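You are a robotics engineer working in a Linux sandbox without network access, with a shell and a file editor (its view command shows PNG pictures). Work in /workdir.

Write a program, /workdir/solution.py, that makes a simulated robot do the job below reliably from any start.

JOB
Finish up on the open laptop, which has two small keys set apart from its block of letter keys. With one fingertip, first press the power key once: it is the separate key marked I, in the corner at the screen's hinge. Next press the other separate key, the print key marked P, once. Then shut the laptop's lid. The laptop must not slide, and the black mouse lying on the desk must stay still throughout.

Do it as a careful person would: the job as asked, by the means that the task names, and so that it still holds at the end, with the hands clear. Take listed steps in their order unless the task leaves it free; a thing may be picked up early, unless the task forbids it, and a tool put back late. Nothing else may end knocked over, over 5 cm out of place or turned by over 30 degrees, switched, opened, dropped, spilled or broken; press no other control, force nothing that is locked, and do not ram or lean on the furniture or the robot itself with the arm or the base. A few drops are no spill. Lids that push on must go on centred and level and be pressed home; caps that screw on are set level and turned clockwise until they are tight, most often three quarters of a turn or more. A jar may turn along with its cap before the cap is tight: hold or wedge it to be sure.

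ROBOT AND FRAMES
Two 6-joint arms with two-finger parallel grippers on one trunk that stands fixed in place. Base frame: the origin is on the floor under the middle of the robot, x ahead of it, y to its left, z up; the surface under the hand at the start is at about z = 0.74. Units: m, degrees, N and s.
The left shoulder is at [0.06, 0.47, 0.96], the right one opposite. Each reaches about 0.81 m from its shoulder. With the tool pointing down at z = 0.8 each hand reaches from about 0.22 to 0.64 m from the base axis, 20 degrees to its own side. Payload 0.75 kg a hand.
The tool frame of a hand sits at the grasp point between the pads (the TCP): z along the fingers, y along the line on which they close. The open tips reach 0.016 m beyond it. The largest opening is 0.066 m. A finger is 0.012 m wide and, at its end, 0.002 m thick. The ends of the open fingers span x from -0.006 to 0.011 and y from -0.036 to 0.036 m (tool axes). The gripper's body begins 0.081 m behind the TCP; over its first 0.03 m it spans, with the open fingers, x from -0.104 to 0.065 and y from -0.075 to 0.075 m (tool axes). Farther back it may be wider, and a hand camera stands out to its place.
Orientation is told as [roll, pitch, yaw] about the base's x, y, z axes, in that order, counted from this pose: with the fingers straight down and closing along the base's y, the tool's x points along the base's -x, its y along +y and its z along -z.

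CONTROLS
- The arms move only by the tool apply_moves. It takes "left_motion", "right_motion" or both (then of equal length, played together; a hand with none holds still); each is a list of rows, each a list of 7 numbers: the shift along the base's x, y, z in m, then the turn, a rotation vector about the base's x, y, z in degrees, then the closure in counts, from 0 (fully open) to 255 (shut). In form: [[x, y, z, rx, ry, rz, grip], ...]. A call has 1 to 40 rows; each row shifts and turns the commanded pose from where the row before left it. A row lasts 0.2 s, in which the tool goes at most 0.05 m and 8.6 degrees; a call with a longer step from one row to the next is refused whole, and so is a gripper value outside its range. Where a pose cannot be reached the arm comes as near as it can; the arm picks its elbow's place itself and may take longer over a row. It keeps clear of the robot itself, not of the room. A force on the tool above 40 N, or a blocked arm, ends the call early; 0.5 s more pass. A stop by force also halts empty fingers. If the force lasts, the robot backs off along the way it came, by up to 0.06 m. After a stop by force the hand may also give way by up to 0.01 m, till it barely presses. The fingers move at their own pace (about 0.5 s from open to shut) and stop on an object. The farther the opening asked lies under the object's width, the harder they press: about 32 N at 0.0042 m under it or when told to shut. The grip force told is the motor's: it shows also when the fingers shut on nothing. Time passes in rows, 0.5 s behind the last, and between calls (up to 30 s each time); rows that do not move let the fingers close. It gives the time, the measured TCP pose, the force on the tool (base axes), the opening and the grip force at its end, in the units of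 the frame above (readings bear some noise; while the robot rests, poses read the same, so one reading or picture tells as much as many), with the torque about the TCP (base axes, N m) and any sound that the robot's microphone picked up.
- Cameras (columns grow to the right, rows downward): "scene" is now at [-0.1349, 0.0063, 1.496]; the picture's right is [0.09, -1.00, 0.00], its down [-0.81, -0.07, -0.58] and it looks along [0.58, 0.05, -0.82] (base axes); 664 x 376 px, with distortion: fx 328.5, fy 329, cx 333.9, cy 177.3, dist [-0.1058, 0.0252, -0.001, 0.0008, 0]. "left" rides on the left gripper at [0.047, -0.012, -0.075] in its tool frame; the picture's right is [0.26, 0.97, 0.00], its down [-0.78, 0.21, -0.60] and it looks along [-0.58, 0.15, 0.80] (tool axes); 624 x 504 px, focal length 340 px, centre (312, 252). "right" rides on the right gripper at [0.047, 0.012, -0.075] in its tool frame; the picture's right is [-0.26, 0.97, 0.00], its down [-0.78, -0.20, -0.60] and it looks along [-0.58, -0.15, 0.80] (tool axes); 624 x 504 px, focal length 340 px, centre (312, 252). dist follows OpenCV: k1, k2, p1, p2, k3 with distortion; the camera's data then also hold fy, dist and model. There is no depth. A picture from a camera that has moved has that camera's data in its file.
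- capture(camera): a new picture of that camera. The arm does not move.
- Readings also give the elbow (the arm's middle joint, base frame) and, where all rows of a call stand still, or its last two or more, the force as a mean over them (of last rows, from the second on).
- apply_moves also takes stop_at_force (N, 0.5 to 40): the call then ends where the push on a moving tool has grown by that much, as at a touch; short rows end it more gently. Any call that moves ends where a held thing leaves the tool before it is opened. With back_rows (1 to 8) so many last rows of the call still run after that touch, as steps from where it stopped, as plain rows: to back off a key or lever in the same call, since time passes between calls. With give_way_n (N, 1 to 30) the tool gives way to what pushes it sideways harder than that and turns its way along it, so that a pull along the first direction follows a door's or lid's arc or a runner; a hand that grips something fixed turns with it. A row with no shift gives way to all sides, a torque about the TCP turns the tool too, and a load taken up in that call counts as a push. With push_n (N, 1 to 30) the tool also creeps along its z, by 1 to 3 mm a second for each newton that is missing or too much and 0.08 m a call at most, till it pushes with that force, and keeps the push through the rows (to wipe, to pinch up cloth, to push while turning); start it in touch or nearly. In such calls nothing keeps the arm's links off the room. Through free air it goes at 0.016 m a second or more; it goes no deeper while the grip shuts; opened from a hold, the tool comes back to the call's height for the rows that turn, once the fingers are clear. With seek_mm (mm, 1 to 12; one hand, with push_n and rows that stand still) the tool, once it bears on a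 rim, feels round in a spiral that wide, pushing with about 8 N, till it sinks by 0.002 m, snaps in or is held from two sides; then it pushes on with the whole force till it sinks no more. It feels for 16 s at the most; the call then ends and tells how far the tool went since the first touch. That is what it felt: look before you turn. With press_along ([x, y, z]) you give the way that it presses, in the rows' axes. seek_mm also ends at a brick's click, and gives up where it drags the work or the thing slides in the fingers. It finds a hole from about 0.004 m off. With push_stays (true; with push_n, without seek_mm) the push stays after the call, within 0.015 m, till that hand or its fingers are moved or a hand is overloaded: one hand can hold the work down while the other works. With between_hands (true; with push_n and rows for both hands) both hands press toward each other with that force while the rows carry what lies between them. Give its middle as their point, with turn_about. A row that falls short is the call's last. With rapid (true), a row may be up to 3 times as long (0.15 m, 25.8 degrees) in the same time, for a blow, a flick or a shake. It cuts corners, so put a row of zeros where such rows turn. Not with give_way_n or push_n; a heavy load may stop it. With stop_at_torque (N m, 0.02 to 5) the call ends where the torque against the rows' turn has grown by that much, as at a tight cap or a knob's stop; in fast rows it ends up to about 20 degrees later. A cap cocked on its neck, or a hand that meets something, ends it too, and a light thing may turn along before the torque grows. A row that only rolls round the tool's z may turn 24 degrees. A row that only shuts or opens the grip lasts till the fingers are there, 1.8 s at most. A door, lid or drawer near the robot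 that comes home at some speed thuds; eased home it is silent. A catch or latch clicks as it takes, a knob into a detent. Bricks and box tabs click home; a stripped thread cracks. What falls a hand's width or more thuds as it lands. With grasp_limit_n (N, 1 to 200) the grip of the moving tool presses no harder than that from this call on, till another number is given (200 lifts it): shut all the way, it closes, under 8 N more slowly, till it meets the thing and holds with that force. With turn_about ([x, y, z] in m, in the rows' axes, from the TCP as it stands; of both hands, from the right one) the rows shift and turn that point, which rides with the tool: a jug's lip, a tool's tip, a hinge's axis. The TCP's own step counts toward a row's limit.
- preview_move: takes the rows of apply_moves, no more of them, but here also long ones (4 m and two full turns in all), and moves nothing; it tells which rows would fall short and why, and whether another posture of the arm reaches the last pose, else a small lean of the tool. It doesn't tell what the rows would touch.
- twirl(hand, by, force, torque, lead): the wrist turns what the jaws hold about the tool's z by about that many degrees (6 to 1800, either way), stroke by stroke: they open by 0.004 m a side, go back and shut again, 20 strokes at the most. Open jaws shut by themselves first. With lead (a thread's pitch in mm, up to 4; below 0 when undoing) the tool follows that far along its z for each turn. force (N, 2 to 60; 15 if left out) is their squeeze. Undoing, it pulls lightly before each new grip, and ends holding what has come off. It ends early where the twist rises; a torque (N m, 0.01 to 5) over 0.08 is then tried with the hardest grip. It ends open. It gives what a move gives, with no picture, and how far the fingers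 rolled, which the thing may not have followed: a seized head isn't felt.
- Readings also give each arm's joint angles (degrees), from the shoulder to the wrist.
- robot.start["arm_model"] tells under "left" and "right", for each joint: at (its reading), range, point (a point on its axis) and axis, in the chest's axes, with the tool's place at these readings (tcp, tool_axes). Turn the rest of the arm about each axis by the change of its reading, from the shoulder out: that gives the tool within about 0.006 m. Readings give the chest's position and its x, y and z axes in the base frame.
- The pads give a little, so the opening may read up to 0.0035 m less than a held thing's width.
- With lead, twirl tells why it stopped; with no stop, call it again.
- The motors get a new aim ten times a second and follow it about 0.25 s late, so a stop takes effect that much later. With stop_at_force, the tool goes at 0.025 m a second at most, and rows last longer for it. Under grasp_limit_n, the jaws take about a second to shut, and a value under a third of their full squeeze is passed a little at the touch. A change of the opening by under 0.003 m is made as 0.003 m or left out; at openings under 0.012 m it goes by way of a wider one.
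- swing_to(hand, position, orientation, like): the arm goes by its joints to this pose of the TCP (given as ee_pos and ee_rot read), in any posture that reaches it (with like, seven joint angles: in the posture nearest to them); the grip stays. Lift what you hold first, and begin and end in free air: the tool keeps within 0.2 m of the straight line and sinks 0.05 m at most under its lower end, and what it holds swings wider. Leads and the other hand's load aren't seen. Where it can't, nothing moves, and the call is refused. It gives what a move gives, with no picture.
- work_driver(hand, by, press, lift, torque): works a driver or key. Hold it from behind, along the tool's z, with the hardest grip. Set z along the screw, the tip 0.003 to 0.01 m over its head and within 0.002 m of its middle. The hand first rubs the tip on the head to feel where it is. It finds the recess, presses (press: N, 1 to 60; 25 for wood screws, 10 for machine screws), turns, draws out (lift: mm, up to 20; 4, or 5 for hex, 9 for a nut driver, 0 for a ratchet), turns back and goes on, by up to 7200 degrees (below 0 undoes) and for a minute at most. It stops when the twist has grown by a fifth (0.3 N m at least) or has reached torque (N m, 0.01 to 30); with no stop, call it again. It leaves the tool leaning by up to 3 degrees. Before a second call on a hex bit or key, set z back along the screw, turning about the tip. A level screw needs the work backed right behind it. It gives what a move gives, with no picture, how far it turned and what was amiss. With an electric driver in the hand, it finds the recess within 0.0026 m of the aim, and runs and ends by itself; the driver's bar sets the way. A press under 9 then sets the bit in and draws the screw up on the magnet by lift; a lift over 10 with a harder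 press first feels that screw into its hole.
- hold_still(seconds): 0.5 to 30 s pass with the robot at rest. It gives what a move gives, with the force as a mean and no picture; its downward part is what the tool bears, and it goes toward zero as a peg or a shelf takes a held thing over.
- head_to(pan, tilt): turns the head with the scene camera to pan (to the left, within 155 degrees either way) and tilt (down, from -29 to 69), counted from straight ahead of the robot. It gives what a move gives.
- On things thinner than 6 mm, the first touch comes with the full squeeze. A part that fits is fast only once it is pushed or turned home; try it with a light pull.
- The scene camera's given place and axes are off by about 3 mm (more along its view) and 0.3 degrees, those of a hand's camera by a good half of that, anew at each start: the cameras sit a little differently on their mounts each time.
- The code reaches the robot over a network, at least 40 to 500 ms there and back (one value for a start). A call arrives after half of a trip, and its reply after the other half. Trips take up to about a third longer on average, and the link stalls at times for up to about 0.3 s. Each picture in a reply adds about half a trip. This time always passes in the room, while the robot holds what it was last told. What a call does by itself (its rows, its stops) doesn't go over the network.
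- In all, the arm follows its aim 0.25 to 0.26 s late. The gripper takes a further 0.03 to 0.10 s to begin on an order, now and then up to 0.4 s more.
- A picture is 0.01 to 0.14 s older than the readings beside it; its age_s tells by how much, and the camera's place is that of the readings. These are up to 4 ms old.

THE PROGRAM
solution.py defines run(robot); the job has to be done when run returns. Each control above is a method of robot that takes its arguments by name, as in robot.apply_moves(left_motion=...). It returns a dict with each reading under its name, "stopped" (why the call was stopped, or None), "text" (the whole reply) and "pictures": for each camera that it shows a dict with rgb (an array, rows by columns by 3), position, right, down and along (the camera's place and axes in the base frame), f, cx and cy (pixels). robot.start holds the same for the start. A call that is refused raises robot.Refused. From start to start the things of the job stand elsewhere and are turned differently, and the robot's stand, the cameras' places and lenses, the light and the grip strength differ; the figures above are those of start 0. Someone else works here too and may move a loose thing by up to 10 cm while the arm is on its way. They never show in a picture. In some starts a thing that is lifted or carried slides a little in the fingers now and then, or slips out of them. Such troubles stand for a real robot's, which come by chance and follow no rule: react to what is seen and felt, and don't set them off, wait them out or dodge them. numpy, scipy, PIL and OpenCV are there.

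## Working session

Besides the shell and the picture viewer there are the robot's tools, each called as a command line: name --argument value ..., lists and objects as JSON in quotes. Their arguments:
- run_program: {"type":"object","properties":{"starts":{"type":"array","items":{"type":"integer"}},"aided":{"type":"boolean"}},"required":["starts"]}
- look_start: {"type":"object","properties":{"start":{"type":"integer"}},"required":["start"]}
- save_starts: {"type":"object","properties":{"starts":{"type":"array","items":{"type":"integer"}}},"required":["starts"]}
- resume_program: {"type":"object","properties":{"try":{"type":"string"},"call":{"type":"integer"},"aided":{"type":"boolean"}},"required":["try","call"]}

Start 0 reads:
time: 0.0
left_ee_pos: [0.2621, 0.1253, 1.1054]
left_ee_rot: [0.6, 0.2, 0.1]
left_wrist_force: [0.7, -0.4, 0.1]
left_moment: [-0.05, -0.02, 0.03]
left_gripper_width: 0.0659
left_finger_force: 0.0
left_joint angles: [59.7, 9.3, 0.0, 69.4, -0.1, 101.9, 59.7]
left_elbow: [0.114, 0.3771, 1.246]
right_ee_pos: [0.2724, -0.0999, 1.1259]
right_ee_rot: [-0.5, 0.3, 0.0]
right_wrist_force: [-0.8, 0.7, 0.2]
right_moment: [0.0, -0.02, -0.02]
right_gripper_width: 0.0659
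right_finger_force: 0.0
right_joint angles: [60.2, 16.9, 0.0, 54.4, 0.0, 109.3, 60.1]
right_elbow: [0.1321, -0.3448, 1.2301]
chest position: [0.0001, 0.0001, 0.96]
chest axes: [[1.0, 0.0, 0.0], [0.0, 1.0, 0.0], [0.0, 0.0, 1.0]]
head pan, tilt: [5.0, 54.7]
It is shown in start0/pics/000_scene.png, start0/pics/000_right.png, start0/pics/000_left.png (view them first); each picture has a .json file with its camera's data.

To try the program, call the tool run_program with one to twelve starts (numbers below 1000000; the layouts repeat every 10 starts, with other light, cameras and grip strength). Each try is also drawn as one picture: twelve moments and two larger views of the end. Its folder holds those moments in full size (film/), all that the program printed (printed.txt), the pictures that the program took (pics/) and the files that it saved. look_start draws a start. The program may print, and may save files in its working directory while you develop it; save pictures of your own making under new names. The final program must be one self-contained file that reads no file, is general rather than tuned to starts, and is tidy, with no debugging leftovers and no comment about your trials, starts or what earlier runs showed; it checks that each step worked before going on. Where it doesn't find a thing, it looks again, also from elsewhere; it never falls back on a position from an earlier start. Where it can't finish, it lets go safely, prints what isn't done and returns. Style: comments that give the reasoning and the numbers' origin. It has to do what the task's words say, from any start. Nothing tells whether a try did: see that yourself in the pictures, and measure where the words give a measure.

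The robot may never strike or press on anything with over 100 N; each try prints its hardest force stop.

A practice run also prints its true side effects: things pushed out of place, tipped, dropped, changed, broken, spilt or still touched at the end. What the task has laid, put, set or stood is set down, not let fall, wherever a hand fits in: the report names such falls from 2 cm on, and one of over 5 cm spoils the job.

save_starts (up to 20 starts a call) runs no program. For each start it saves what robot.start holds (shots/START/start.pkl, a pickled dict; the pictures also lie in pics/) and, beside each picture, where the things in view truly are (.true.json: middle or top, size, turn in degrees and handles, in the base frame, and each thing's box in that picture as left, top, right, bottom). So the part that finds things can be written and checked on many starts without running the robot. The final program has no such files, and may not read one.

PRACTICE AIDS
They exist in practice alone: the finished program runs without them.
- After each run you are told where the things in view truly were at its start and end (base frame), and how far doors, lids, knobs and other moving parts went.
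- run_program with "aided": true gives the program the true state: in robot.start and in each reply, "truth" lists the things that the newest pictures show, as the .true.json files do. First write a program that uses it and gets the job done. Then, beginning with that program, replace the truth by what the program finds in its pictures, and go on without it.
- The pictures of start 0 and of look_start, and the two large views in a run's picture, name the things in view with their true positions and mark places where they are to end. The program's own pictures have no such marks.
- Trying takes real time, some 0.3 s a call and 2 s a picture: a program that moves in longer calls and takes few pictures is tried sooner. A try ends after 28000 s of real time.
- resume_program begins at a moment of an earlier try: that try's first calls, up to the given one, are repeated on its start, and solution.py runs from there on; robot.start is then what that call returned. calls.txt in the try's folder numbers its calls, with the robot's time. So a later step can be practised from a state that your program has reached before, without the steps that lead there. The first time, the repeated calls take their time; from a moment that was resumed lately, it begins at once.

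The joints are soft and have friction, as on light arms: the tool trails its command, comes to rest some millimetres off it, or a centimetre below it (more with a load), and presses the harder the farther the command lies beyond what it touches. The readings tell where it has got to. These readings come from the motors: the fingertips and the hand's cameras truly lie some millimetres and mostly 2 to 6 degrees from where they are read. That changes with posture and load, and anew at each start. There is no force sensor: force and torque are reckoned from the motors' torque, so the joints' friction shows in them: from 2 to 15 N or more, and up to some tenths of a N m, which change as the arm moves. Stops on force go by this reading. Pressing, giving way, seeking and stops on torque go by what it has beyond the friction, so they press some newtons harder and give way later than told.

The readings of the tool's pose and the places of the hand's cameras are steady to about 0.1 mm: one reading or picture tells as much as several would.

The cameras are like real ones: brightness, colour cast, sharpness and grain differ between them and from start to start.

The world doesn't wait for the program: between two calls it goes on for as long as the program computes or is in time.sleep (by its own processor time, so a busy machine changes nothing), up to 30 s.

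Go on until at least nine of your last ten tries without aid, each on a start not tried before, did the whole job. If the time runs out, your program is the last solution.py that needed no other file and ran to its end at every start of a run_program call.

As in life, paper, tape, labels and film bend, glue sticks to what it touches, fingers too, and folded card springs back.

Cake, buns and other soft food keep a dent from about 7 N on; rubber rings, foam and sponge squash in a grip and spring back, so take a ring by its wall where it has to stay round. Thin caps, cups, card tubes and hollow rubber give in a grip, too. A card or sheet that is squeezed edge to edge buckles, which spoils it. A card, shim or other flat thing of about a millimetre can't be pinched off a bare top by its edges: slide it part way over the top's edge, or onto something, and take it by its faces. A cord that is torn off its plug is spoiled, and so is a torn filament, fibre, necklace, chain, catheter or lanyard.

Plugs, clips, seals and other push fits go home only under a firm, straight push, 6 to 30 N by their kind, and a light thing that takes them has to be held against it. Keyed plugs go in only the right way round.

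```bash
cd /workdir; ls -laR . | head -50; cat start0/pics/*.json; nproc; free -g; python3 -c "import numpy, scipy, cv2, PIL, sys; print(sys.version, numpy.__version__, scipy.__version__, cv2.__version__)"
```

```text
.:
total 16
drwxr-xr-x  4 agent agent 4096 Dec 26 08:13 .
drwxr-xr-x 22 root  root  4096 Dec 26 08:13 ..
drwxr-xr-x  2 agent agent 4096 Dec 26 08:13 pics
drwxr-xr-x  3 agent agent 4096 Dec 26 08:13 start0

./pics:
total 8
drwxr-xr-x 2 agent agent 4096 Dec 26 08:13 .
drwxr-xr-x 4 agent agent 4096 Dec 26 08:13 ..

./start0:
total 12
drwxr-xr-x 3 agent agent 4096 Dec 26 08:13 .
drwxr-xr-x 4 agent agent 4096 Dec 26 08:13 ..
drwxr-xr-x 2 agent agent 4096 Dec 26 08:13 pics

./start0/pics:
total 1152
drwxr-xr-x 2 agent agent   4096 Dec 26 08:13 .
drwxr-xr-x 3 agent agent   4096 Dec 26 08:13 ..
-rw-r--r-- 1 agent agent    196 Jan  1  1970 000_left.json
-rw-r--r-- 1 agent agent 367340 Jan  1  1970 000_left.png
-rw-r--r-- 1 agent agent    200 Jan  1  1970 000_right.json
-rw-r--r-- 1 agent agent 403650 Jan  1  1970 000_right.png
-rw-r--r-- 1 agent agent    274 Jan  1  1970 000_scene.json
-rw-r--r-- 1 agent agent 381170 Jan  1  1970 000_scene.png
{"position": [0.2148, 0.1111, 1.1807], "right": [-0.2583, 0.966, 0.0126], "down": [0.7783, 0.2002, 0.595], "along": [0.5723, 0.1635, -0.8036], "f": 340.0, "cx": 312.0, "cy": 252.0, "age_s": 0.034}{"position": [0.2248, -0.0865, 1.2017], "right": [0.2544, 0.9671, -0.0089], "down": [0.7798, -0.1997, 0.5934], "along": [0.572, -0.1578, -0.8049], "f": 340.0, "cx": 312.0, "cy": 252.0, "age_s": 0.023}{"position": [-0.1349, 0.0063, 1.496], "right": [0.0869, -0.9962, 0.0], "down": [-0.8129, -0.0709, -0.578], "along": [0.5758, 0.0502, -0.816], "f": 328.5, "cx": 333.9, "cy": 177.3, "fy": 329.0, "dist": [-0.1058, 0.0252, -0.001, 0.0008, 0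], "model": "radial", "age_s": 0.049}2
               total        used        free      shared  buff/cache   available
Mem:               3           0           3           0           0           3
Swap:              0           0           0
3.13.15 (main, Aug  5 2026, 12:25:43) [GCC 15.3.0] 2.3.5 1.16.1 4.12.0
```

View /workdir/start0/pics/000_scene.png

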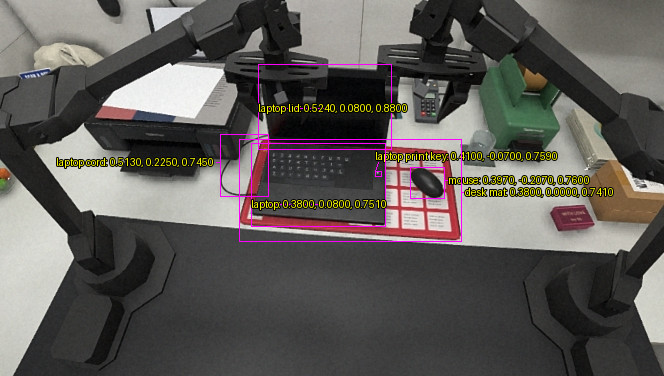

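View /workdir/start0/pics/000_right.png

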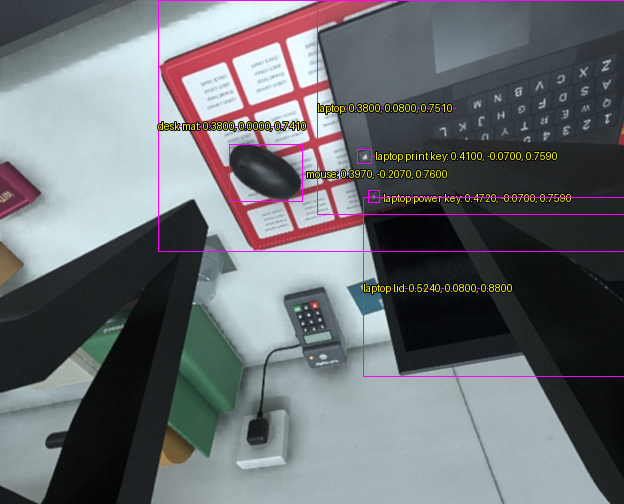

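View /workdir/start0/pics/000_left.png

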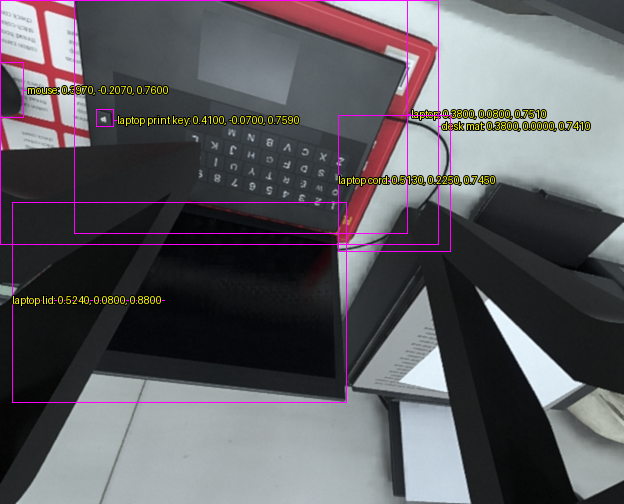

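save_starts --starts '[0,1,2,3,4,5,6,7,8,9,10,11,12,13,14,15,16,17,18,19]'

```text
shots/0: start.pkl, pics/000_scene.true.json, pics/000_right.true.json, pics/000_left.true.json
shots/1: start.pkl, pics/000_scene.true.json, pics/000_right.true.json, pics/000_left.true.json
shots/2: start.pkl, pics/000_scene.true.json, pics/000_right.true.json, pics/000_left.true.json
shots/3: start.pkl, pics/000_scene.true.json, pics/000_right.true.json, pics/000_left.true.json
shots/4: start.pkl, pics/000_scene.true.json, pics/000_right.true.json, pics/000_left.true.json
shots/5: start.pkl, pics/000_scene.true.json, pics/000_right.true.json, pics/000_left.true.json
shots/6: start.pkl, pics/000_scene.true.json, pics/000_right.true.json, pics/000_left.true.json
shots/7: start.pkl, pics/000_scene.true.json, pics/000_right.true.json, pics/000_left.true.json
shots/8: start.pkl, pics/000_scene.true.json, pics/000_right.true.json, pics/000_left.true.json
shots/9: start.pkl, pics/000_scene.true.json, pics/000_right.true.json, pics/000_left.true.json
shots/10: start.pkl, pics/000_scene.true.json, pics/000_right.true.json, pics/000_left.true.json
shots/11: start.pkl, pics/000_scene.true.json, pics/000_right.true.json, pics/000_left.true.json
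shots/12: start.pkl, pics/000_scene.true.json, pics/000_right.true.json, pics/000_left.true.json
shots/13: start.pkl, pics/000_scene.true.json, pics/000_right.true.json, pics/000_left.true.json
shots/14: start.pkl, pics/000_scene.true.json, pics/000_right.true.json, pics/000_left.true.json
shots/15: start.pkl, pics/000_scene.true.json, pics/000_right.true.json, pics/000_left.true.json
shots/16: start.pkl, pics/000_scene.true.json, pics/000_right.true.json, pics/000_left.true.json
shots/17: start.pkl, pics/000_scene.true.json, pics/000_right.true.json, pics/000_left.true.json
shots/18: start.pkl, pics/000_scene.true.json, pics/000_right.true.json, pics/000_left.true.json
shots/19: start.pkl, pics/000_scene.true.json, pics/000_right.true.json, pics/000_left.true.json
```

```bash
cd /workdir; ls shots/0 shots/0/pics; cat shots/0/pics/*.true.json; python3 -c "
import pickle
d=pickle.load(open('shots/0/start.pkl','rb'))
for k,v in d.items():
    if k=='pictures':
        for c,p in v.items(): print(c,{a:(b if a!='rgb' else b.shape) for a,b in p.items()})
    else: print(repr(k),':',v)
"
```

```text
shots/0:
pics
start.pkl

shots/0/pics:
000_left.json
000_left.png
000_left.true.json
000_right.json
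000_right.png
000_right.true.json
000_scene.json
000_scene.png
000_scene.true.json
{"time_s": 0.0, "things": [{"name": "laptop power key", "centre": [0.472, -0.07, 0.759], "handles": [[0.472, -0.07, 0.762]], "moves": "slides", "axis": [0.0, 0.0, -1.0], "now": -0.0, "shut_open": [0.0, 0.003]}, {"name": "laptop print key", "centre": [0.41, -0.07, 0.759], "handles": [[0.41, -0.07, 0.762]], "moves": "slides", "axis": [0.0, 0.0, -1.0], "now": -0.0, "shut_open": [0.0, 0.003], "box": [96, 109, 113, 126]}, {"name": "laptop lid", "centre": [0.524, 0.08, 0.88], "handles": [[0.545, 0.08, 0.998]], "moves": "turns", "axis": [0.0, 1.0, 0.0], "pivot": [0.499, 0.08, 0.764], "now": 100.2, "shut_open": [0.0, 105.0], "box": [12, 202, 346, 402]}, {"name": "mouse", "centre": [0.397, -0.207, 0.76], "size": [0.062, 0.103, 0.034], "yaw": 130.0, "tilt": 0, "foot_top_z": [0.743, 0.777], "box": [0, 62, 23, 117]}, {"name": "laptop", "centre": [0.38, 0.08, 0.751], "size": [0.344, 0.244, 0.016], "yaw": -90.0, "tilt": 0, "foot_top_z": [0.742, 0.759], "box": [74, 0, 407, 233]}, {"name": "desk mat", "centre": [0.38, 0.0, 0.741], "size": [0.57, 0.295, 0.002], "yaw": -90.0, "tilt": 0, "foot_top_z": [0.74, 0.743], "box": [0, 0, 438, 244]}, {"name": "laptop cord", "centre": [0.513, 0.225, 0.745], "corners": [[0.372, 0.369, 0.742], [0.32, 0.254, 0.75], [0.629, 0.065, 0.742], [0.7, 0.17, 0.772]], "top_z": 0.772, "box": [338, 115, 450, 251]}]}{"time_s": 0.0, "things": [{"name": "laptop power key", "centre": [0.472, -0.07, 0.759], "handles": [[0.472, -0.07, 0.762]], "moves": "slides", "axis": [0.0, 0.0, -1.0], "now": -0.0, "shut_open": [0.0, 0.003], "box": [368, 190, 379, 202]}, {"name": "laptop print key", "centre": [0.41, -0.07, 0.759], "handles": [[0.41, -0.07, 0.762]], "moves": "slides", "axis": [0.0, 0.0,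 -1.0], "now": -0.0, "shut_open": [0.0, 0.003], "box": [357, 149, 371, 163]}, {"name": "laptop lid", "centre": [0.524, 0.08, 0.88], "handles": [[0.545, 0.08, 0.998]], "moves": "turns", "axis": [0.0, 1.0, 0.0], "pivot": [0.499, 0.08, 0.764], "now": 100.2, "shut_open": [0.0, 105.0], "box": [363, 197, 624, 376]}, {"name": "mouse", "centre": [0.397, -0.207, 0.76], "size": [0.062, 0.103, 0.034], "yaw": 130.0, "tilt": 0, "foot_top_z": [0.743, 0.777], "box": [229, 144, 302, 201]}, {"name": "laptop", "centre": [0.38, 0.08, 0.751], "size": [0.344, 0.244, 0.016], "yaw": -90.0, "tilt": 0, "foot_top_z": [0.742, 0.759], "box": [317, 0, 624, 214]}, {"name": "desk mat", "centre": [0.38, 0.0, 0.741], "size": [0.57, 0.295, 0.002], "yaw": -90.0, "tilt": 0, "foot_top_z": [0.74, 0.743], "box": [158, 0, 624, 251]}, {"name": "laptop cord", "centre": [0.513, 0.225, 0.745], "corners": [[0.372, 0.369, 0.742], [0.32, 0.254, 0.75], [0.629, 0.065, 0.742], [0.7, 0.17, 0.772]], "top_z": 0.772}]}{"time_s": 0.0, "things": [{"name": "laptop power key", "centre": [0.472, -0.07, 0.759], "handles": [[0.472, -0.07, 0.762]], "moves": "slides", "axis": [0.0, 0.0, -1.0], "now": -0.0, "shut_open": [0.0, 0.003]}, {"name": "laptop print key", "centre": [0.41, -0.07, 0.759], "handles": [[0.41, -0.07, 0.762]], "moves": "slides", "axis": [0.0, 0.0, -1.0], "now": -0.0, "shut_open": [0.0, 0.003], "box": [375, 171, 381, 176]}, {"name": "laptop lid", "centre": [0.524, 0.08, 0.88], "handles": [[0.545, 0.08, 0.998]], "moves": "turns", "axis": [0.0, 1.0, 0.0], "pivot": [0.499, 0.08, 0.764], "now": 100.2, "shut_open": [0.0, 105.0], "box": [258, 64, 391, 149]}, {"name": "mouse", "centre": [0.397, -0.207, 0.76], "size": [0.062, 0.103, 0.034], "yaw": 130.0, "tilt": 0, "foot_top_z": [0.743, 0.777], "box": [410, 167, 444, 198]},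 {"name": "laptop", "centre": [0.38, 0.08, 0.751], "size": [0.344, 0.244, 0.016], "yaw": -90.0, "tilt": 0, "foot_top_z": [0.742, 0.759], "box": [251, 143, 385, 226]}, {"name": "desk mat", "centre": [0.38, 0.0, 0.741], "size": [0.57, 0.295, 0.002], "yaw": -90.0, "tilt": 0, "foot_top_z": [0.74, 0.743], "box": [239, 139, 461, 241]}, {"name": "laptop cord", "centre": [0.513, 0.225, 0.745], "corners": [[0.372, 0.369, 0.742], [0.32, 0.254, 0.75], [0.629, 0.065, 0.742], [0.7, 0.17, 0.772]], "top_z": 0.772, "box": [220, 134, 268, 196]}]}'stopped' : None
'text' : time: 0.0
left_ee_pos: [0.2621, 0.1253, 1.1054]
left_ee_rot: [0.6, 0.2, 0.1]
left_wrist_force: [0.7, -0.4, 0.1]
left_moment: [-0.05, -0.02, 0.03]
left_gripper_width: 0.0659
left_finger_force: 0.0
left_joint angles: [59.7, 9.3, 0.0, 69.4, -0.1, 101.9, 59.7]
left_elbow: [0.114, 0.3771, 1.246]
right_ee_pos: [0.2724, -0.0999, 1.1259]
right_ee_rot: [-0.5, 0.3, 0.0]
right_wrist_force: [-0.8, 0.7, 0.2]
right_moment: [0.0, -0.02, -0.02]
right_gripper_width: 0.0659
right_finger_force: 0.0
right_joint angles: [60.2, 16.9, 0.0, 54.4, 0.0, 109.3, 60.1]
right_elbow: [0.1321, -0.3448, 1.2301]
chest position: [0.0001, 0.0001, 0.96]
chest axes: [[1.0, 0.0, 0.0], [0.0, 1.0, 0.0], [0.0, 0.0, 1.0]]
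head pan, tilt: [5.0, 54.7]
'time' : 0.0
'left_ee_pos' : [0.2621, 0.1253, 1.1054]
'left_ee_rot' : [0.6, 0.2, 0.1]
'left_wrist_force' : [0.7, -0.4, 0.1]
'left_moment' : [-0.05, -0.02, 0.03]
'left_gripper_width' : 0.0659
'left_finger_force' : 0.0
'left_joint angles' : [59.7, 9.3, 0.0, 69.4, -0.1, 101.9, 59.7]
'left_elbow' : [0.114, 0.3771, 1.246]
'right_ee_pos' : [0.2724, -0.0999, 1.1259]
'right_ee_rot' : [-0.5, 0.3, 0.0]
'right_wrist_force' : [-0.8, 0.7, 0.2]
'right_moment' : [0.0, -0.02, -0.02]
'right_gripper_width' : 0.0659
'right_finger_force' : 0.0
'right_joint angles' : [60.2, 16.9, 0.0, 54.4, 0.0, 109.3, 60.1]
'right_elbow' : [0.1321, -0.3448, 1.2301]
'chest position' : [0.0001, 0.0001, 0.96]
'chest axes' : [[1.0, 0.0, 0.0], [0.0, 1.0, 0.0], [0.0, 0.0, 1.0]]
'head pan, tilt' : [5.0, 54.7]
scene {'position': array([-0.1349,  0.0063,  1.496 ]), 'right': array([ 0.0869, -0.9962,  0.    ]), 'down': array([-0.8129, -0.0709, -0.578 ]), 'along': array([ 0.5758,  0.0502, -0.816 ]), 'f': 328.5, 'cx': 333.9, 'cy': 177.3, 'fy': 329.0, 'dist': array([-0.1058,  0.0252, -0.001 ,  0.0008,  0.    ]), 'model': 'radial', 'age_s': 0.049, 'rgb': (376, 664, 3)}
right {'position': array([ 0.2248, -0.0865,  1.2017]), 'right': array([ 0.2544,  0.9671, -0.0089]), 'down': array([ 0.7798, -0.1997,  0.5934]), 'along': array([ 0.572 , -0.1578, -0.8049]), 'f': 340.0, 'cx': 312.0, 'cy': 252.0, 'age_s': 0.023, 'rgb': (504, 624, 3)}
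left {'position': array([0.2148, 0.1111, 1.1807]), 'right': array([-0.2583,  0.966 ,  0.0126]), 'down': array([0.7783, 0.2002, 0.595 ]), 'along': array([ 0.5723,  0.1635, -0.8036]), 'f': 340.0, 'cx': 312.0, 'cy': 252.0, 'age_s': 0.034, 'rgb': (504, 624, 3)}
'arm_model' : {'left': {'at': [59.68, 9.34, 0.0, 69.38, -0.07, 101.91, 59.68], 'range': [[-175.0, 175.0], [-104.0, 70.0], [0.0, 0.0], [2.0, 178.0], [-175.0, 175.0], [-105.0, 126.0], [-175.0, 175.0]], 'point': [[0.06, 0.47, -0.048], [0.06, 0.47, 0.0], [0.06, 0.47, 0.0], [0.1143, 0.3772, 0.2864], [0.2133, 0.2079, 0.3255], [0.2628, 0.1233, 0.345], [0.2623, 0.1243, 0.2403]], 'axis': [[0.0, 0.0, -1.0], [0.8632, 0.5049, 0.0], [0.0, 0.0, 0.0], [0.8632, 0.5049, 0.0], [-0.4951, 0.8465, -0.1956], [0.8631, 0.5051, 0.0012], [0.0045, -0.0102, 0.9999]], 'slides': [False, False, False, False, False, False, False], 'tcp': [0.262, 0.1253, 0.1453], 'tool_axes': [[-1.0, -0.0012, 0.0037], [-0.0011, 0.9999, 0.0102], [-0.0037, 0.0102, -0.9999]]}, 'right': {'at': [60.15, 16.95, 0.0, 54.38, 0.02, 109.28, 60.09], 'range': [[-175.0, 175.0], [-104.0, 70.0], [0.0, 0.0], [2.0, 178.0], [-175.0, 175.0], [-105.0, 126.0], [-175.0, 175.0]], 'point': [[0.06, -0.47, -0.0481], [0.06, -0.47, 0.0], [0.06, -0.47, 0.0], [0.1319, -0.3447, 0.2696], [0.2262, -0.1804, 0.3336], [0.2733, -0.0982, 0.3657], [0.2727, -0.0992, 0.2609]], 'axis': [[0.0, 0.0, 1.0], [-0.8673, 0.4977, 0.0], [0.0, 0.0, 0.0], [-0.8673, 0.4977, 0.0], [0.4715, 0.8217, 0.3201], [-0.8674, 0.4976, 0.0004], [-0.0056, -0.009, -0.9999]], 'slides': [False, False, False, False, False, False, False], 'tcp': [0.2723, -0.1, 0.1659], 'tool_axes': [[-1.0, -0.0005, 0.0049], [-0.0005, 1.0, -0.009], [-0.0048, -0.009, -0.9999]]}}
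```

```bash
cd /workdir; mkdir -p dev; cat > dev/mont.py <<'E'
import pickle,numpy as np,cv2,sys
for cam in ['scene','right','left']:
    ims=[]
    for s in range(10):
        d=pickle.load(open(f'shots/{s}/start.pkl','rb'))
        im=d['pictures'][cam]['rgb'][...,::-1].copy()
        cv2.putText(im,str(s),(5,25),0,1,(0,255,255),2)
        ims.append(im)
    ims+= [np.zeros_like(ims[0])]*2
    rows=[np.hstack(ims[i*3:i*3+3]) for i in range(4)]
    cv2.imwrite(f'dev/m_{cam}.png',np.vstack(rows))
E
python3 dev/mont.py
python3 - <<'E'
import json
for s in range(20):
    seen={}
    for c in ['scene','right','left']:
        t=json.load(open(f'/workdir/shots/{s}/pics/000_{c}.true.json'))
        tt = t if isinstance(t,list) else t.get('things',t)
        for x in tt:
            seen[x['name']]=x
    print(s)
    for n,x in seen.items():
        print('   ',{k:v for k,v in x.items() if k!='box'})
    if s>=11: break
E
```

```text
0
    {'name': 'laptop power key', 'centre': [0.472, -0.07, 0.759], 'handles': [[0.472, -0.07, 0.762]], 'moves': 'slides', 'axis': [0.0, 0.0, -1.0], 'now': -0.0, 'shut_open': [0.0, 0.003]}
    {'name': 'laptop print key', 'centre': [0.41, -0.07, 0.759], 'handles': [[0.41, -0.07, 0.762]], 'moves': 'slides', 'axis': [0.0, 0.0, -1.0], 'now': -0.0, 'shut_open': [0.0, 0.003]}
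    {'name': 'laptop lid', 'centre': [0.524, 0.08, 0.88], 'handles': [[0.545, 0.08, 0.998]], 'moves': 'turns', 'axis': [0.0, 1.0, 0.0], 'pivot': [0.499, 0.08, 0.764], 'now': 100.2, 'shut_open': [0.0, 105.0]}
    {'name': 'mouse', 'centre': [0.397, -0.207, 0.76], 'size': [0.062, 0.103, 0.034], 'yaw': 130.0, 'tilt': 0, 'foot_top_z': [0.743, 0.777]}
    {'name': 'laptop', 'centre': [0.38, 0.08, 0.751], 'size': [0.344, 0.244, 0.016], 'yaw': -90.0, 'tilt': 0, 'foot_top_z': [0.742, 0.759]}
    {'name': 'desk mat', 'centre': [0.38, 0.0, 0.741], 'size': [0.57, 0.295, 0.002], 'yaw': -90.0, 'tilt': 0, 'foot_top_z': [0.74, 0.743]}
    {'name': 'laptop cord', 'centre': [0.513, 0.225, 0.745], 'corners': [[0.372, 0.369, 0.742], [0.32, 0.254, 0.75], [0.629, 0.065, 0.742], [0.7, 0.17, 0.772]], 'top_z': 0.772}
1
    {'name': 'laptop power key', 'centre': [0.472, -0.07, 0.759], 'handles': [[0.472, -0.07, 0.762]], 'moves': 'slides', 'axis': [0.0, 0.0, -1.0], 'now': -0.0, 'shut_open': [0.0, 0.003]}
    {'name': 'laptop print key', 'centre': [0.41, -0.07, 0.759], 'handles': [[0.41, -0.07, 0.762]], 'moves': 'slides', 'axis': [0.0, 0.0, -1.0], 'now': -0.0, 'shut_open': [0.0, 0.003]}
    {'name': 'laptop lid', 'centre': [0.524, 0.08, 0.88], 'handles': [[0.545, 0.08, 0.998]], 'moves': 'turns', 'axis': [0.0, 1.0, 0.0], 'pivot': [0.499, 0.08, 0.764], 'now': 100.2, 'shut_open': [0.0, 105.0]}
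    {'name': 'mouse', 'centre': [0.467, -0.17, 0.76], 'size': [0.062, 0.103, 0.034], 'yaw': 19.0, 'tilt': 0, 'foot_top_z': [0.743, 0.777]}
    {'name': 'desk mat', 'centre': [0.38, 0.0, 0.741], 'size': [0.57, 0.295, 0.002], 'yaw': -90.0, 'tilt': 0, 'foot_top_z': [0.74, 0.743]}
    {'name': 'laptop', 'centre': [0.38, 0.08, 0.751], 'size': [0.344, 0.244, 0.016], 'yaw': -90.0, 'tilt': 0, 'foot_top_z': [0.742, 0.759]}
2
    {'name': 'laptop power key', 'centre': [0.472, -0.12, 0.759], 'handles': [[0.472, -0.12, 0.762]], 'moves': 'slides', 'axis': [0.0, 0.0, -1.0], 'now': -0.0, 'shut_open': [0.0, 0.003]}
    {'name': 'laptop print key', 'centre': [0.41, -0.12, 0.759], 'handles': [[0.41, -0.12, 0.762]], 'moves': 'slides', 'axis': [0.0, 0.0, -1.0], 'now': -0.0, 'shut_open': [0.0, 0.003]}
    {'name': 'laptop lid', 'centre': [0.524, 0.03, 0.88], 'handles': [[0.545, 0.03, 0.998]], 'moves': 'turns', 'axis': [0.0, 1.0, 0.0], 'pivot': [0.499, 0.03, 0.764], 'now': 100.2, 'shut_open': [0.0, 105.0]}
    {'name': 'mouse', 'centre': [0.464, -0.258, 0.76], 'size': [0.062, 0.103, 0.034], 'yaw': -166.0, 'tilt': 0, 'foot_top_z': [0.743, 0.777]}
    {'name': 'laptop', 'centre': [0.38, 0.03, 0.751], 'size': [0.344, 0.244, 0.016], 'yaw': -90.0, 'tilt': 0, 'foot_top_z': [0.742, 0.759]}
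    {'name': 'desk mat', 'centre': [0.38, -0.05, 0.741], 'size': [0.57, 0.295, 0.002], 'yaw': -90.0, 'tilt': 0, 'foot_top_z': [0.74, 0.743]}
    {'name': 'laptop cord', 'centre': [0.513, 0.175, 0.745], 'corners': [[0.372, 0.319, 0.742], [0.32, 0.204, 0.75], [0.629, 0.015, 0.742], [0.7, 0.12, 0.772]], 'top_z': 0.772}
3
    {'name': 'laptop power key', 'centre': [0.472, -0.07, 0.759], 'handles': [[0.472, -0.07, 0.762]], 'moves': 'slides', 'axis': [0.0, 0.0, -1.0], 'now': -0.0, 'shut_open': [0.0, 0.003]}
    {'name': 'laptop print key', 'centre': [0.41, -0.07, 0.759], 'handles': [[0.41, -0.07, 0.762]], 'moves': 'slides', 'axis': [0.0, 0.0, -1.0], 'now': -0.0, 'shut_open': [0.0, 0.003]}
    {'name': 'laptop lid', 'centre': [0.524, 0.08, 0.88], 'handles': [[0.545, 0.08, 0.998]], 'moves': 'turns', 'axis': [0.0, 1.0, 0.0], 'pivot': [0.499, 0.08, 0.764], 'now': 100.1, 'shut_open': [0.0, 105.0]}
    {'name': 'mouse', 'centre': [0.319, -0.184, 0.76], 'size': [0.062, 0.103, 0.034], 'yaw': 131.0, 'tilt': 0, 'foot_top_z': [0.743, 0.777]}
    {'name': 'laptop', 'centre': [0.38, 0.08, 0.751], 'size': [0.344, 0.244, 0.016], 'yaw': -90.0, 'tilt': 0, 'foot_top_z': [0.742, 0.759]}
    {'name': 'desk mat', 'centre': [0.38, 0.0, 0.741], 'size': [0.57, 0.295, 0.002], 'yaw': -90.0, 'tilt': 0, 'foot_top_z': [0.74, 0.743]}
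    {'name': 'laptop cord', 'centre': [0.513, 0.225, 0.745], 'corners': [[0.372, 0.369, 0.742], [0.32, 0.254, 0.75], [0.629, 0.065, 0.742], [0.7, 0.17, 0.772]], 'top_z': 0.772}
4
    {'name': 'laptop power key', 'centre': [0.522, -0.07, 0.759], 'handles': [[0.522, -0.07, 0.762]], 'moves': 'slides', 'axis': [0.0, 0.0, -1.0], 'now': -0.0, 'shut_open': [0.0, 0.003]}
    {'name': 'laptop print key', 'centre': [0.46, -0.07, 0.759], 'handles': [[0.46, -0.07, 0.762]], 'moves': 'slides', 'axis': [0.0, 0.0, -1.0], 'now': -0.0, 'shut_open': [0.0, 0.003]}
    {'name': 'laptop lid', 'centre': [0.574, 0.08, 0.88], 'handles': [[0.595, 0.08, 0.998]], 'moves': 'turns', 'axis': [0.0, 1.0, 0.0], 'pivot': [0.549, 0.08, 0.764], 'now': 100.2, 'shut_open': [0.0, 105.0]}
    {'name': 'mouse', 'centre': [0.501, -0.194, 0.76], 'size': [0.062, 0.103, 0.034], 'yaw': 63.0, 'tilt': 0, 'foot_top_z': [0.743, 0.777]}
    {'name': 'laptop', 'centre': [0.43, 0.08, 0.751], 'size': [0.344, 0.244, 0.016], 'yaw': -90.0, 'tilt': 0, 'foot_top_z': [0.742, 0.759]}
    {'name': 'desk mat', 'centre': [0.43, 0.0, 0.741], 'size': [0.57, 0.295, 0.002], 'yaw': -90.0, 'tilt': 0, 'foot_top_z': [0.74, 0.743]}
5
    {'name': 'laptop power key', 'centre': [0.472, -0.07, 0.759], 'handles': [[0.472, -0.07, 0.762]], 'moves': 'slides', 'axis': [0.0, 0.0, -1.0], 'now': -0.0, 'shut_open': [0.0, 0.003]}
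    {'name': 'laptop print key', 'centre': [0.41, -0.07, 0.759], 'handles': [[0.41, -0.07, 0.762]], 'moves': 'slides', 'axis': [0.0, 0.0, -1.0], 'now': -0.0, 'shut_open': [0.0, 0.003]}
    {'name': 'laptop lid', 'centre': [0.524, 0.08, 0.88], 'handles': [[0.545, 0.08, 0.998]], 'moves': 'turns', 'axis': [0.0, 1.0, 0.0], 'pivot': [0.499, 0.08, 0.764], 'now': 100.1, 'shut_open': [0.0, 105.0]}
    {'name': 'mouse', 'centre': [0.334, -0.213, 0.76], 'size': [0.062, 0.103, 0.034], 'yaw': 178.0, 'tilt': 0, 'foot_top_z': [0.743, 0.777]}
    {'name': 'laptop', 'centre': [0.38, 0.08, 0.751], 'size': [0.344, 0.244, 0.016], 'yaw': -90.0, 'tilt': 0, 'foot_top_z': [0.742, 0.759]}
    {'name': 'desk mat', 'centre': [0.38, 0.0, 0.741], 'size': [0.57, 0.295, 0.002], 'yaw': -90.0, 'tilt': 0, 'foot_top_z': [0.74, 0.743]}
    {'name': 'laptop cord', 'centre': [0.513, 0.225, 0.745], 'corners': [[0.372, 0.369, 0.742], [0.32, 0.254, 0.75], [0.629, 0.065, 0.742], [0.7, 0.17, 0.772]], 'top_z': 0.772}
6
    {'name': 'laptop power key', 'centre': [0.472, -0.12, 0.759], 'handles': [[0.472, -0.12, 0.762]], 'moves': 'slides', 'axis': [0.0, 0.0, -1.0], 'now': -0.0, 'shut_open': [0.0, 0.003]}
    {'name': 'laptop print key', 'centre': [0.41, -0.12, 0.759], 'handles': [[0.41, -0.12, 0.762]], 'moves': 'slides', 'axis': [0.0, 0.0, -1.0], 'now': -0.0, 'shut_open': [0.0, 0.003]}
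    {'name': 'laptop lid', 'centre': [0.524, 0.03, 0.88], 'handles': [[0.545, 0.03, 0.998]], 'moves': 'turns', 'axis': [0.0, 1.0, 0.0], 'pivot': [0.499, 0.03, 0.764], 'now': 100.1, 'shut_open': [0.0, 105.0]}
    {'name': 'mouse', 'centre': [0.351, -0.281, 0.76], 'size': [0.062, 0.103, 0.034], 'yaw': 107.0, 'tilt': 0, 'foot_top_z': [0.743, 0.777]}
    {'name': 'laptop', 'centre': [0.38, 0.03, 0.751], 'size': [0.344, 0.244, 0.016], 'yaw': -90.0, 'tilt': 0, 'foot_top_z': [0.742, 0.759]}
    {'name': 'desk mat', 'centre': [0.38, -0.05, 0.741], 'size': [0.57, 0.295, 0.002], 'yaw': -90.0, 'tilt': 0, 'foot_top_z': [0.74, 0.743]}
    {'name': 'laptop cord', 'centre': [0.513, 0.175, 0.745], 'corners': [[0.372, 0.319, 0.742], [0.32, 0.204, 0.75], [0.629, 0.015, 0.742], [0.7, 0.12, 0.772]], 'top_z': 0.772}
7
    {'name': 'laptop power key', 'centre': [0.472, -0.07, 0.759], 'handles': [[0.472, -0.07, 0.762]], 'moves': 'slides', 'axis': [0.0, 0.0, -1.0], 'now': -0.0, 'shut_open': [0.0, 0.003]}
    {'name': 'laptop print key', 'centre': [0.41, -0.07, 0.759], 'handles': [[0.41, -0.07, 0.762]], 'moves': 'slides', 'axis': [0.0, 0.0, -1.0], 'now': -0.0, 'shut_open': [0.0, 0.003]}
    {'name': 'laptop lid', 'centre': [0.524, 0.08, 0.88], 'handles': [[0.545, 0.08, 0.998]], 'moves': 'turns', 'axis': [0.0, 1.0, 0.0], 'pivot': [0.499, 0.08, 0.764], 'now': 100.1, 'shut_open': [0.0, 105.0]}
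    {'name': 'mouse', 'centre': [0.327, -0.163, 0.76], 'size': [0.062, 0.103, 0.034], 'yaw': 81.0, 'tilt': 0, 'foot_top_z': [0.743, 0.777]}
    {'name': 'laptop', 'centre': [0.38, 0.08, 0.751], 'size': [0.344, 0.244, 0.016], 'yaw': -90.0, 'tilt': 0, 'foot_top_z': [0.742, 0.759]}
    {'name': 'desk mat', 'centre': [0.38, 0.0, 0.741], 'size': [0.57, 0.295, 0.002], 'yaw': -90.0, 'tilt': 0, 'foot_top_z': [0.74, 0.743]}
    {'name': 'laptop cord', 'centre': [0.513, 0.225, 0.745], 'corners': [[0.372, 0.369, 0.742], [0.32, 0.254, 0.75], [0.629, 0.065, 0.742], [0.7, 0.17, 0.772]], 'top_z': 0.772}
8
    {'name': 'laptop power key', 'centre': [0.472, -0.02, 0.759], 'handles': [[0.472, -0.02, 0.762]], 'moves': 'slides', 'axis': [0.0, 0.0, -1.0], 'now': -0.0, 'shut_open': [0.0, 0.003]}
    {'name': 'laptop print key', 'centre': [0.41, -0.02, 0.759], 'handles': [[0.41, -0.02, 0.762]], 'moves': 'slides', 'axis': [0.0, 0.0, -1.0], 'now': -0.0, 'shut_open': [0.0, 0.003]}
    {'name': 'laptop lid', 'centre': [0.524, 0.13, 0.88], 'handles': [[0.545, 0.13, 0.998]], 'moves': 'turns', 'axis': [0.0, 1.0, 0.0], 'pivot': [0.499, 0.13, 0.764], 'now': 100.2, 'shut_open': [0.0, 105.0]}
    {'name': 'mouse', 'centre': [0.335, -0.16, 0.76], 'size': [0.062, 0.103, 0.034], 'yaw': -152.0, 'tilt': 0, 'foot_top_z': [0.743, 0.777]}
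    {'name': 'desk mat', 'centre': [0.38, 0.05, 0.741], 'size': [0.57, 0.295, 0.002], 'yaw': -90.0, 'tilt': 0, 'foot_top_z': [0.74, 0.743]}
    {'name': 'laptop', 'centre': [0.38, 0.13, 0.751], 'size': [0.344, 0.244, 0.016], 'yaw': -90.0, 'tilt': 0, 'foot_top_z': [0.742, 0.759]}
9
    {'name': 'laptop power key', 'centre': [0.472, -0.07, 0.759], 'handles': [[0.472, -0.07, 0.762]], 'moves': 'slides', 'axis': [0.0, 0.0, -1.0], 'now': -0.0, 'shut_open': [0.0, 0.003]}
    {'name': 'laptop print key', 'centre': [0.41, -0.07, 0.759], 'handles': [[0.41, -0.07, 0.762]], 'moves': 'slides', 'axis': [0.0, 0.0, -1.0], 'now': -0.0, 'shut_open': [0.0, 0.003]}
    {'name': 'laptop lid', 'centre': [0.524, 0.08, 0.88], 'handles': [[0.545, 0.08, 0.998]], 'moves': 'turns', 'axis': [0.0, 1.0, 0.0], 'pivot': [0.499, 0.08, 0.764], 'now': 100.2, 'shut_open': [0.0, 105.0]}
    {'name': 'mouse', 'centre': [0.482, -0.222, 0.76], 'size': [0.062, 0.103, 0.034], 'yaw': -8.0, 'tilt': 0, 'foot_top_z': [0.743, 0.777]}
    {'name': 'laptop', 'centre': [0.38, 0.08, 0.751], 'size': [0.344, 0.244, 0.016], 'yaw': -90.0, 'tilt': 0, 'foot_top_z': [0.742, 0.759]}
    {'name': 'desk mat', 'centre': [0.38, 0.0, 0.741], 'size': [0.57, 0.295, 0.002], 'yaw': -90.0, 'tilt': 0, 'foot_top_z': [0.74, 0.743]}
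10
    {'name': 'laptop power key', 'centre': [0.472, -0.07, 0.759], 'handles': [[0.472, -0.07, 0.762]], 'moves': 'slides', 'axis': [0.0, 0.0, -1.0], 'now': -0.0, 'shut_open': [0.0, 0.003]}
    {'name': 'laptop print key', 'centre': [0.41, -0.07, 0.759], 'handles': [[0.41, -0.07, 0.762]], 'moves': 'slides', 'axis': [0.0, 0.0, -1.0], 'now': -0.0, 'shut_open': [0.0, 0.003]}
    {'name': 'laptop lid', 'centre': [0.524, 0.08, 0.88], 'handles': [[0.545, 0.08, 0.998]], 'moves': 'turns', 'axis': [0.0, 1.0, 0.0], 'pivot': [0.499, 0.08, 0.764], 'now': 100.2, 'shut_open': [0.0, 105.0]}
    {'name': 'mouse', 'centre': [0.397, -0.207, 0.76], 'size': [0.062, 0.103, 0.034], 'yaw': 130.0, 'tilt': 0, 'foot_top_z': [0.743, 0.777]}
    {'name': 'laptop', 'centre': [0.38, 0.08, 0.751], 'size': [0.344, 0.244, 0.016], 'yaw': -90.0, 'tilt': 0, 'foot_top_z': [0.742, 0.759]}
    {'name': 'desk mat', 'centre': [0.38, 0.0, 0.741], 'size': [0.57, 0.295, 0.002], 'yaw': -90.0, 'tilt': 0, 'foot_top_z': [0.74, 0.743]}
    {'name': 'laptop cord', 'centre': [0.513, 0.225, 0.745], 'corners': [[0.372, 0.369, 0.742], [0.32, 0.254, 0.75], [0.629, 0.065, 0.742], [0.7, 0.17, 0.772]], 'top_z': 0.772}
11
    {'name': 'laptop power key', 'centre': [0.472, -0.07, 0.759], 'handles': [[0.472, -0.07, 0.762]], 'moves': 'slides', 'axis': [0.0, 0.0, -1.0], 'now': -0.0, 'shut_open': [0.0, 0.003]}
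    {'name': 'laptop print key', 'centre': [0.41, -0.07, 0.759], 'handles': [[0.41, -0.07, 0.762]], 'moves': 'slides', 'axis': [0.0, 0.0, -1.0], 'now': -0.0, 'shut_open': [0.0, 0.003]}
    {'name': 'laptop lid', 'centre': [0.524, 0.08, 0.88], 'handles': [[0.545, 0.08, 0.998]], 'moves': 'turns', 'axis': [0.0, 1.0, 0.0], 'pivot': [0.499, 0.08, 0.764], 'now': 100.2, 'shut_open': [0.0, 105.0]}
    {'name': 'mouse', 'centre': [0.467, -0.17, 0.76], 'size': [0.062, 0.103, 0.034], 'yaw': 19.0, 'tilt': 0, 'foot_top_z': [0.743, 0.777]}
    {'name': 'desk mat', 'centre': [0.38, 0.0, 0.741], 'size': [0.57, 0.295, 0.002], 'yaw': -90.0, 'tilt': 0, 'foot_top_z': [0.74, 0.743]}
    {'name': 'laptop', 'centre': [0.38, 0.08, 0.751], 'size': [0.344, 0.244, 0.016], 'yaw': -90.0, 'tilt': 0, 'foot_top_z': [0.742, 0.759]}
    {'name': 'laptop cord', 'centre': [0.513, 0.225, 0.745], 'corners': [[0.372, 0.369, 0.742], [0.32, 0.254, 0.75], [0.629, 0.065, 0.742], [0.7, 0.17, 0.772]], 'top_z': 0.772}
```

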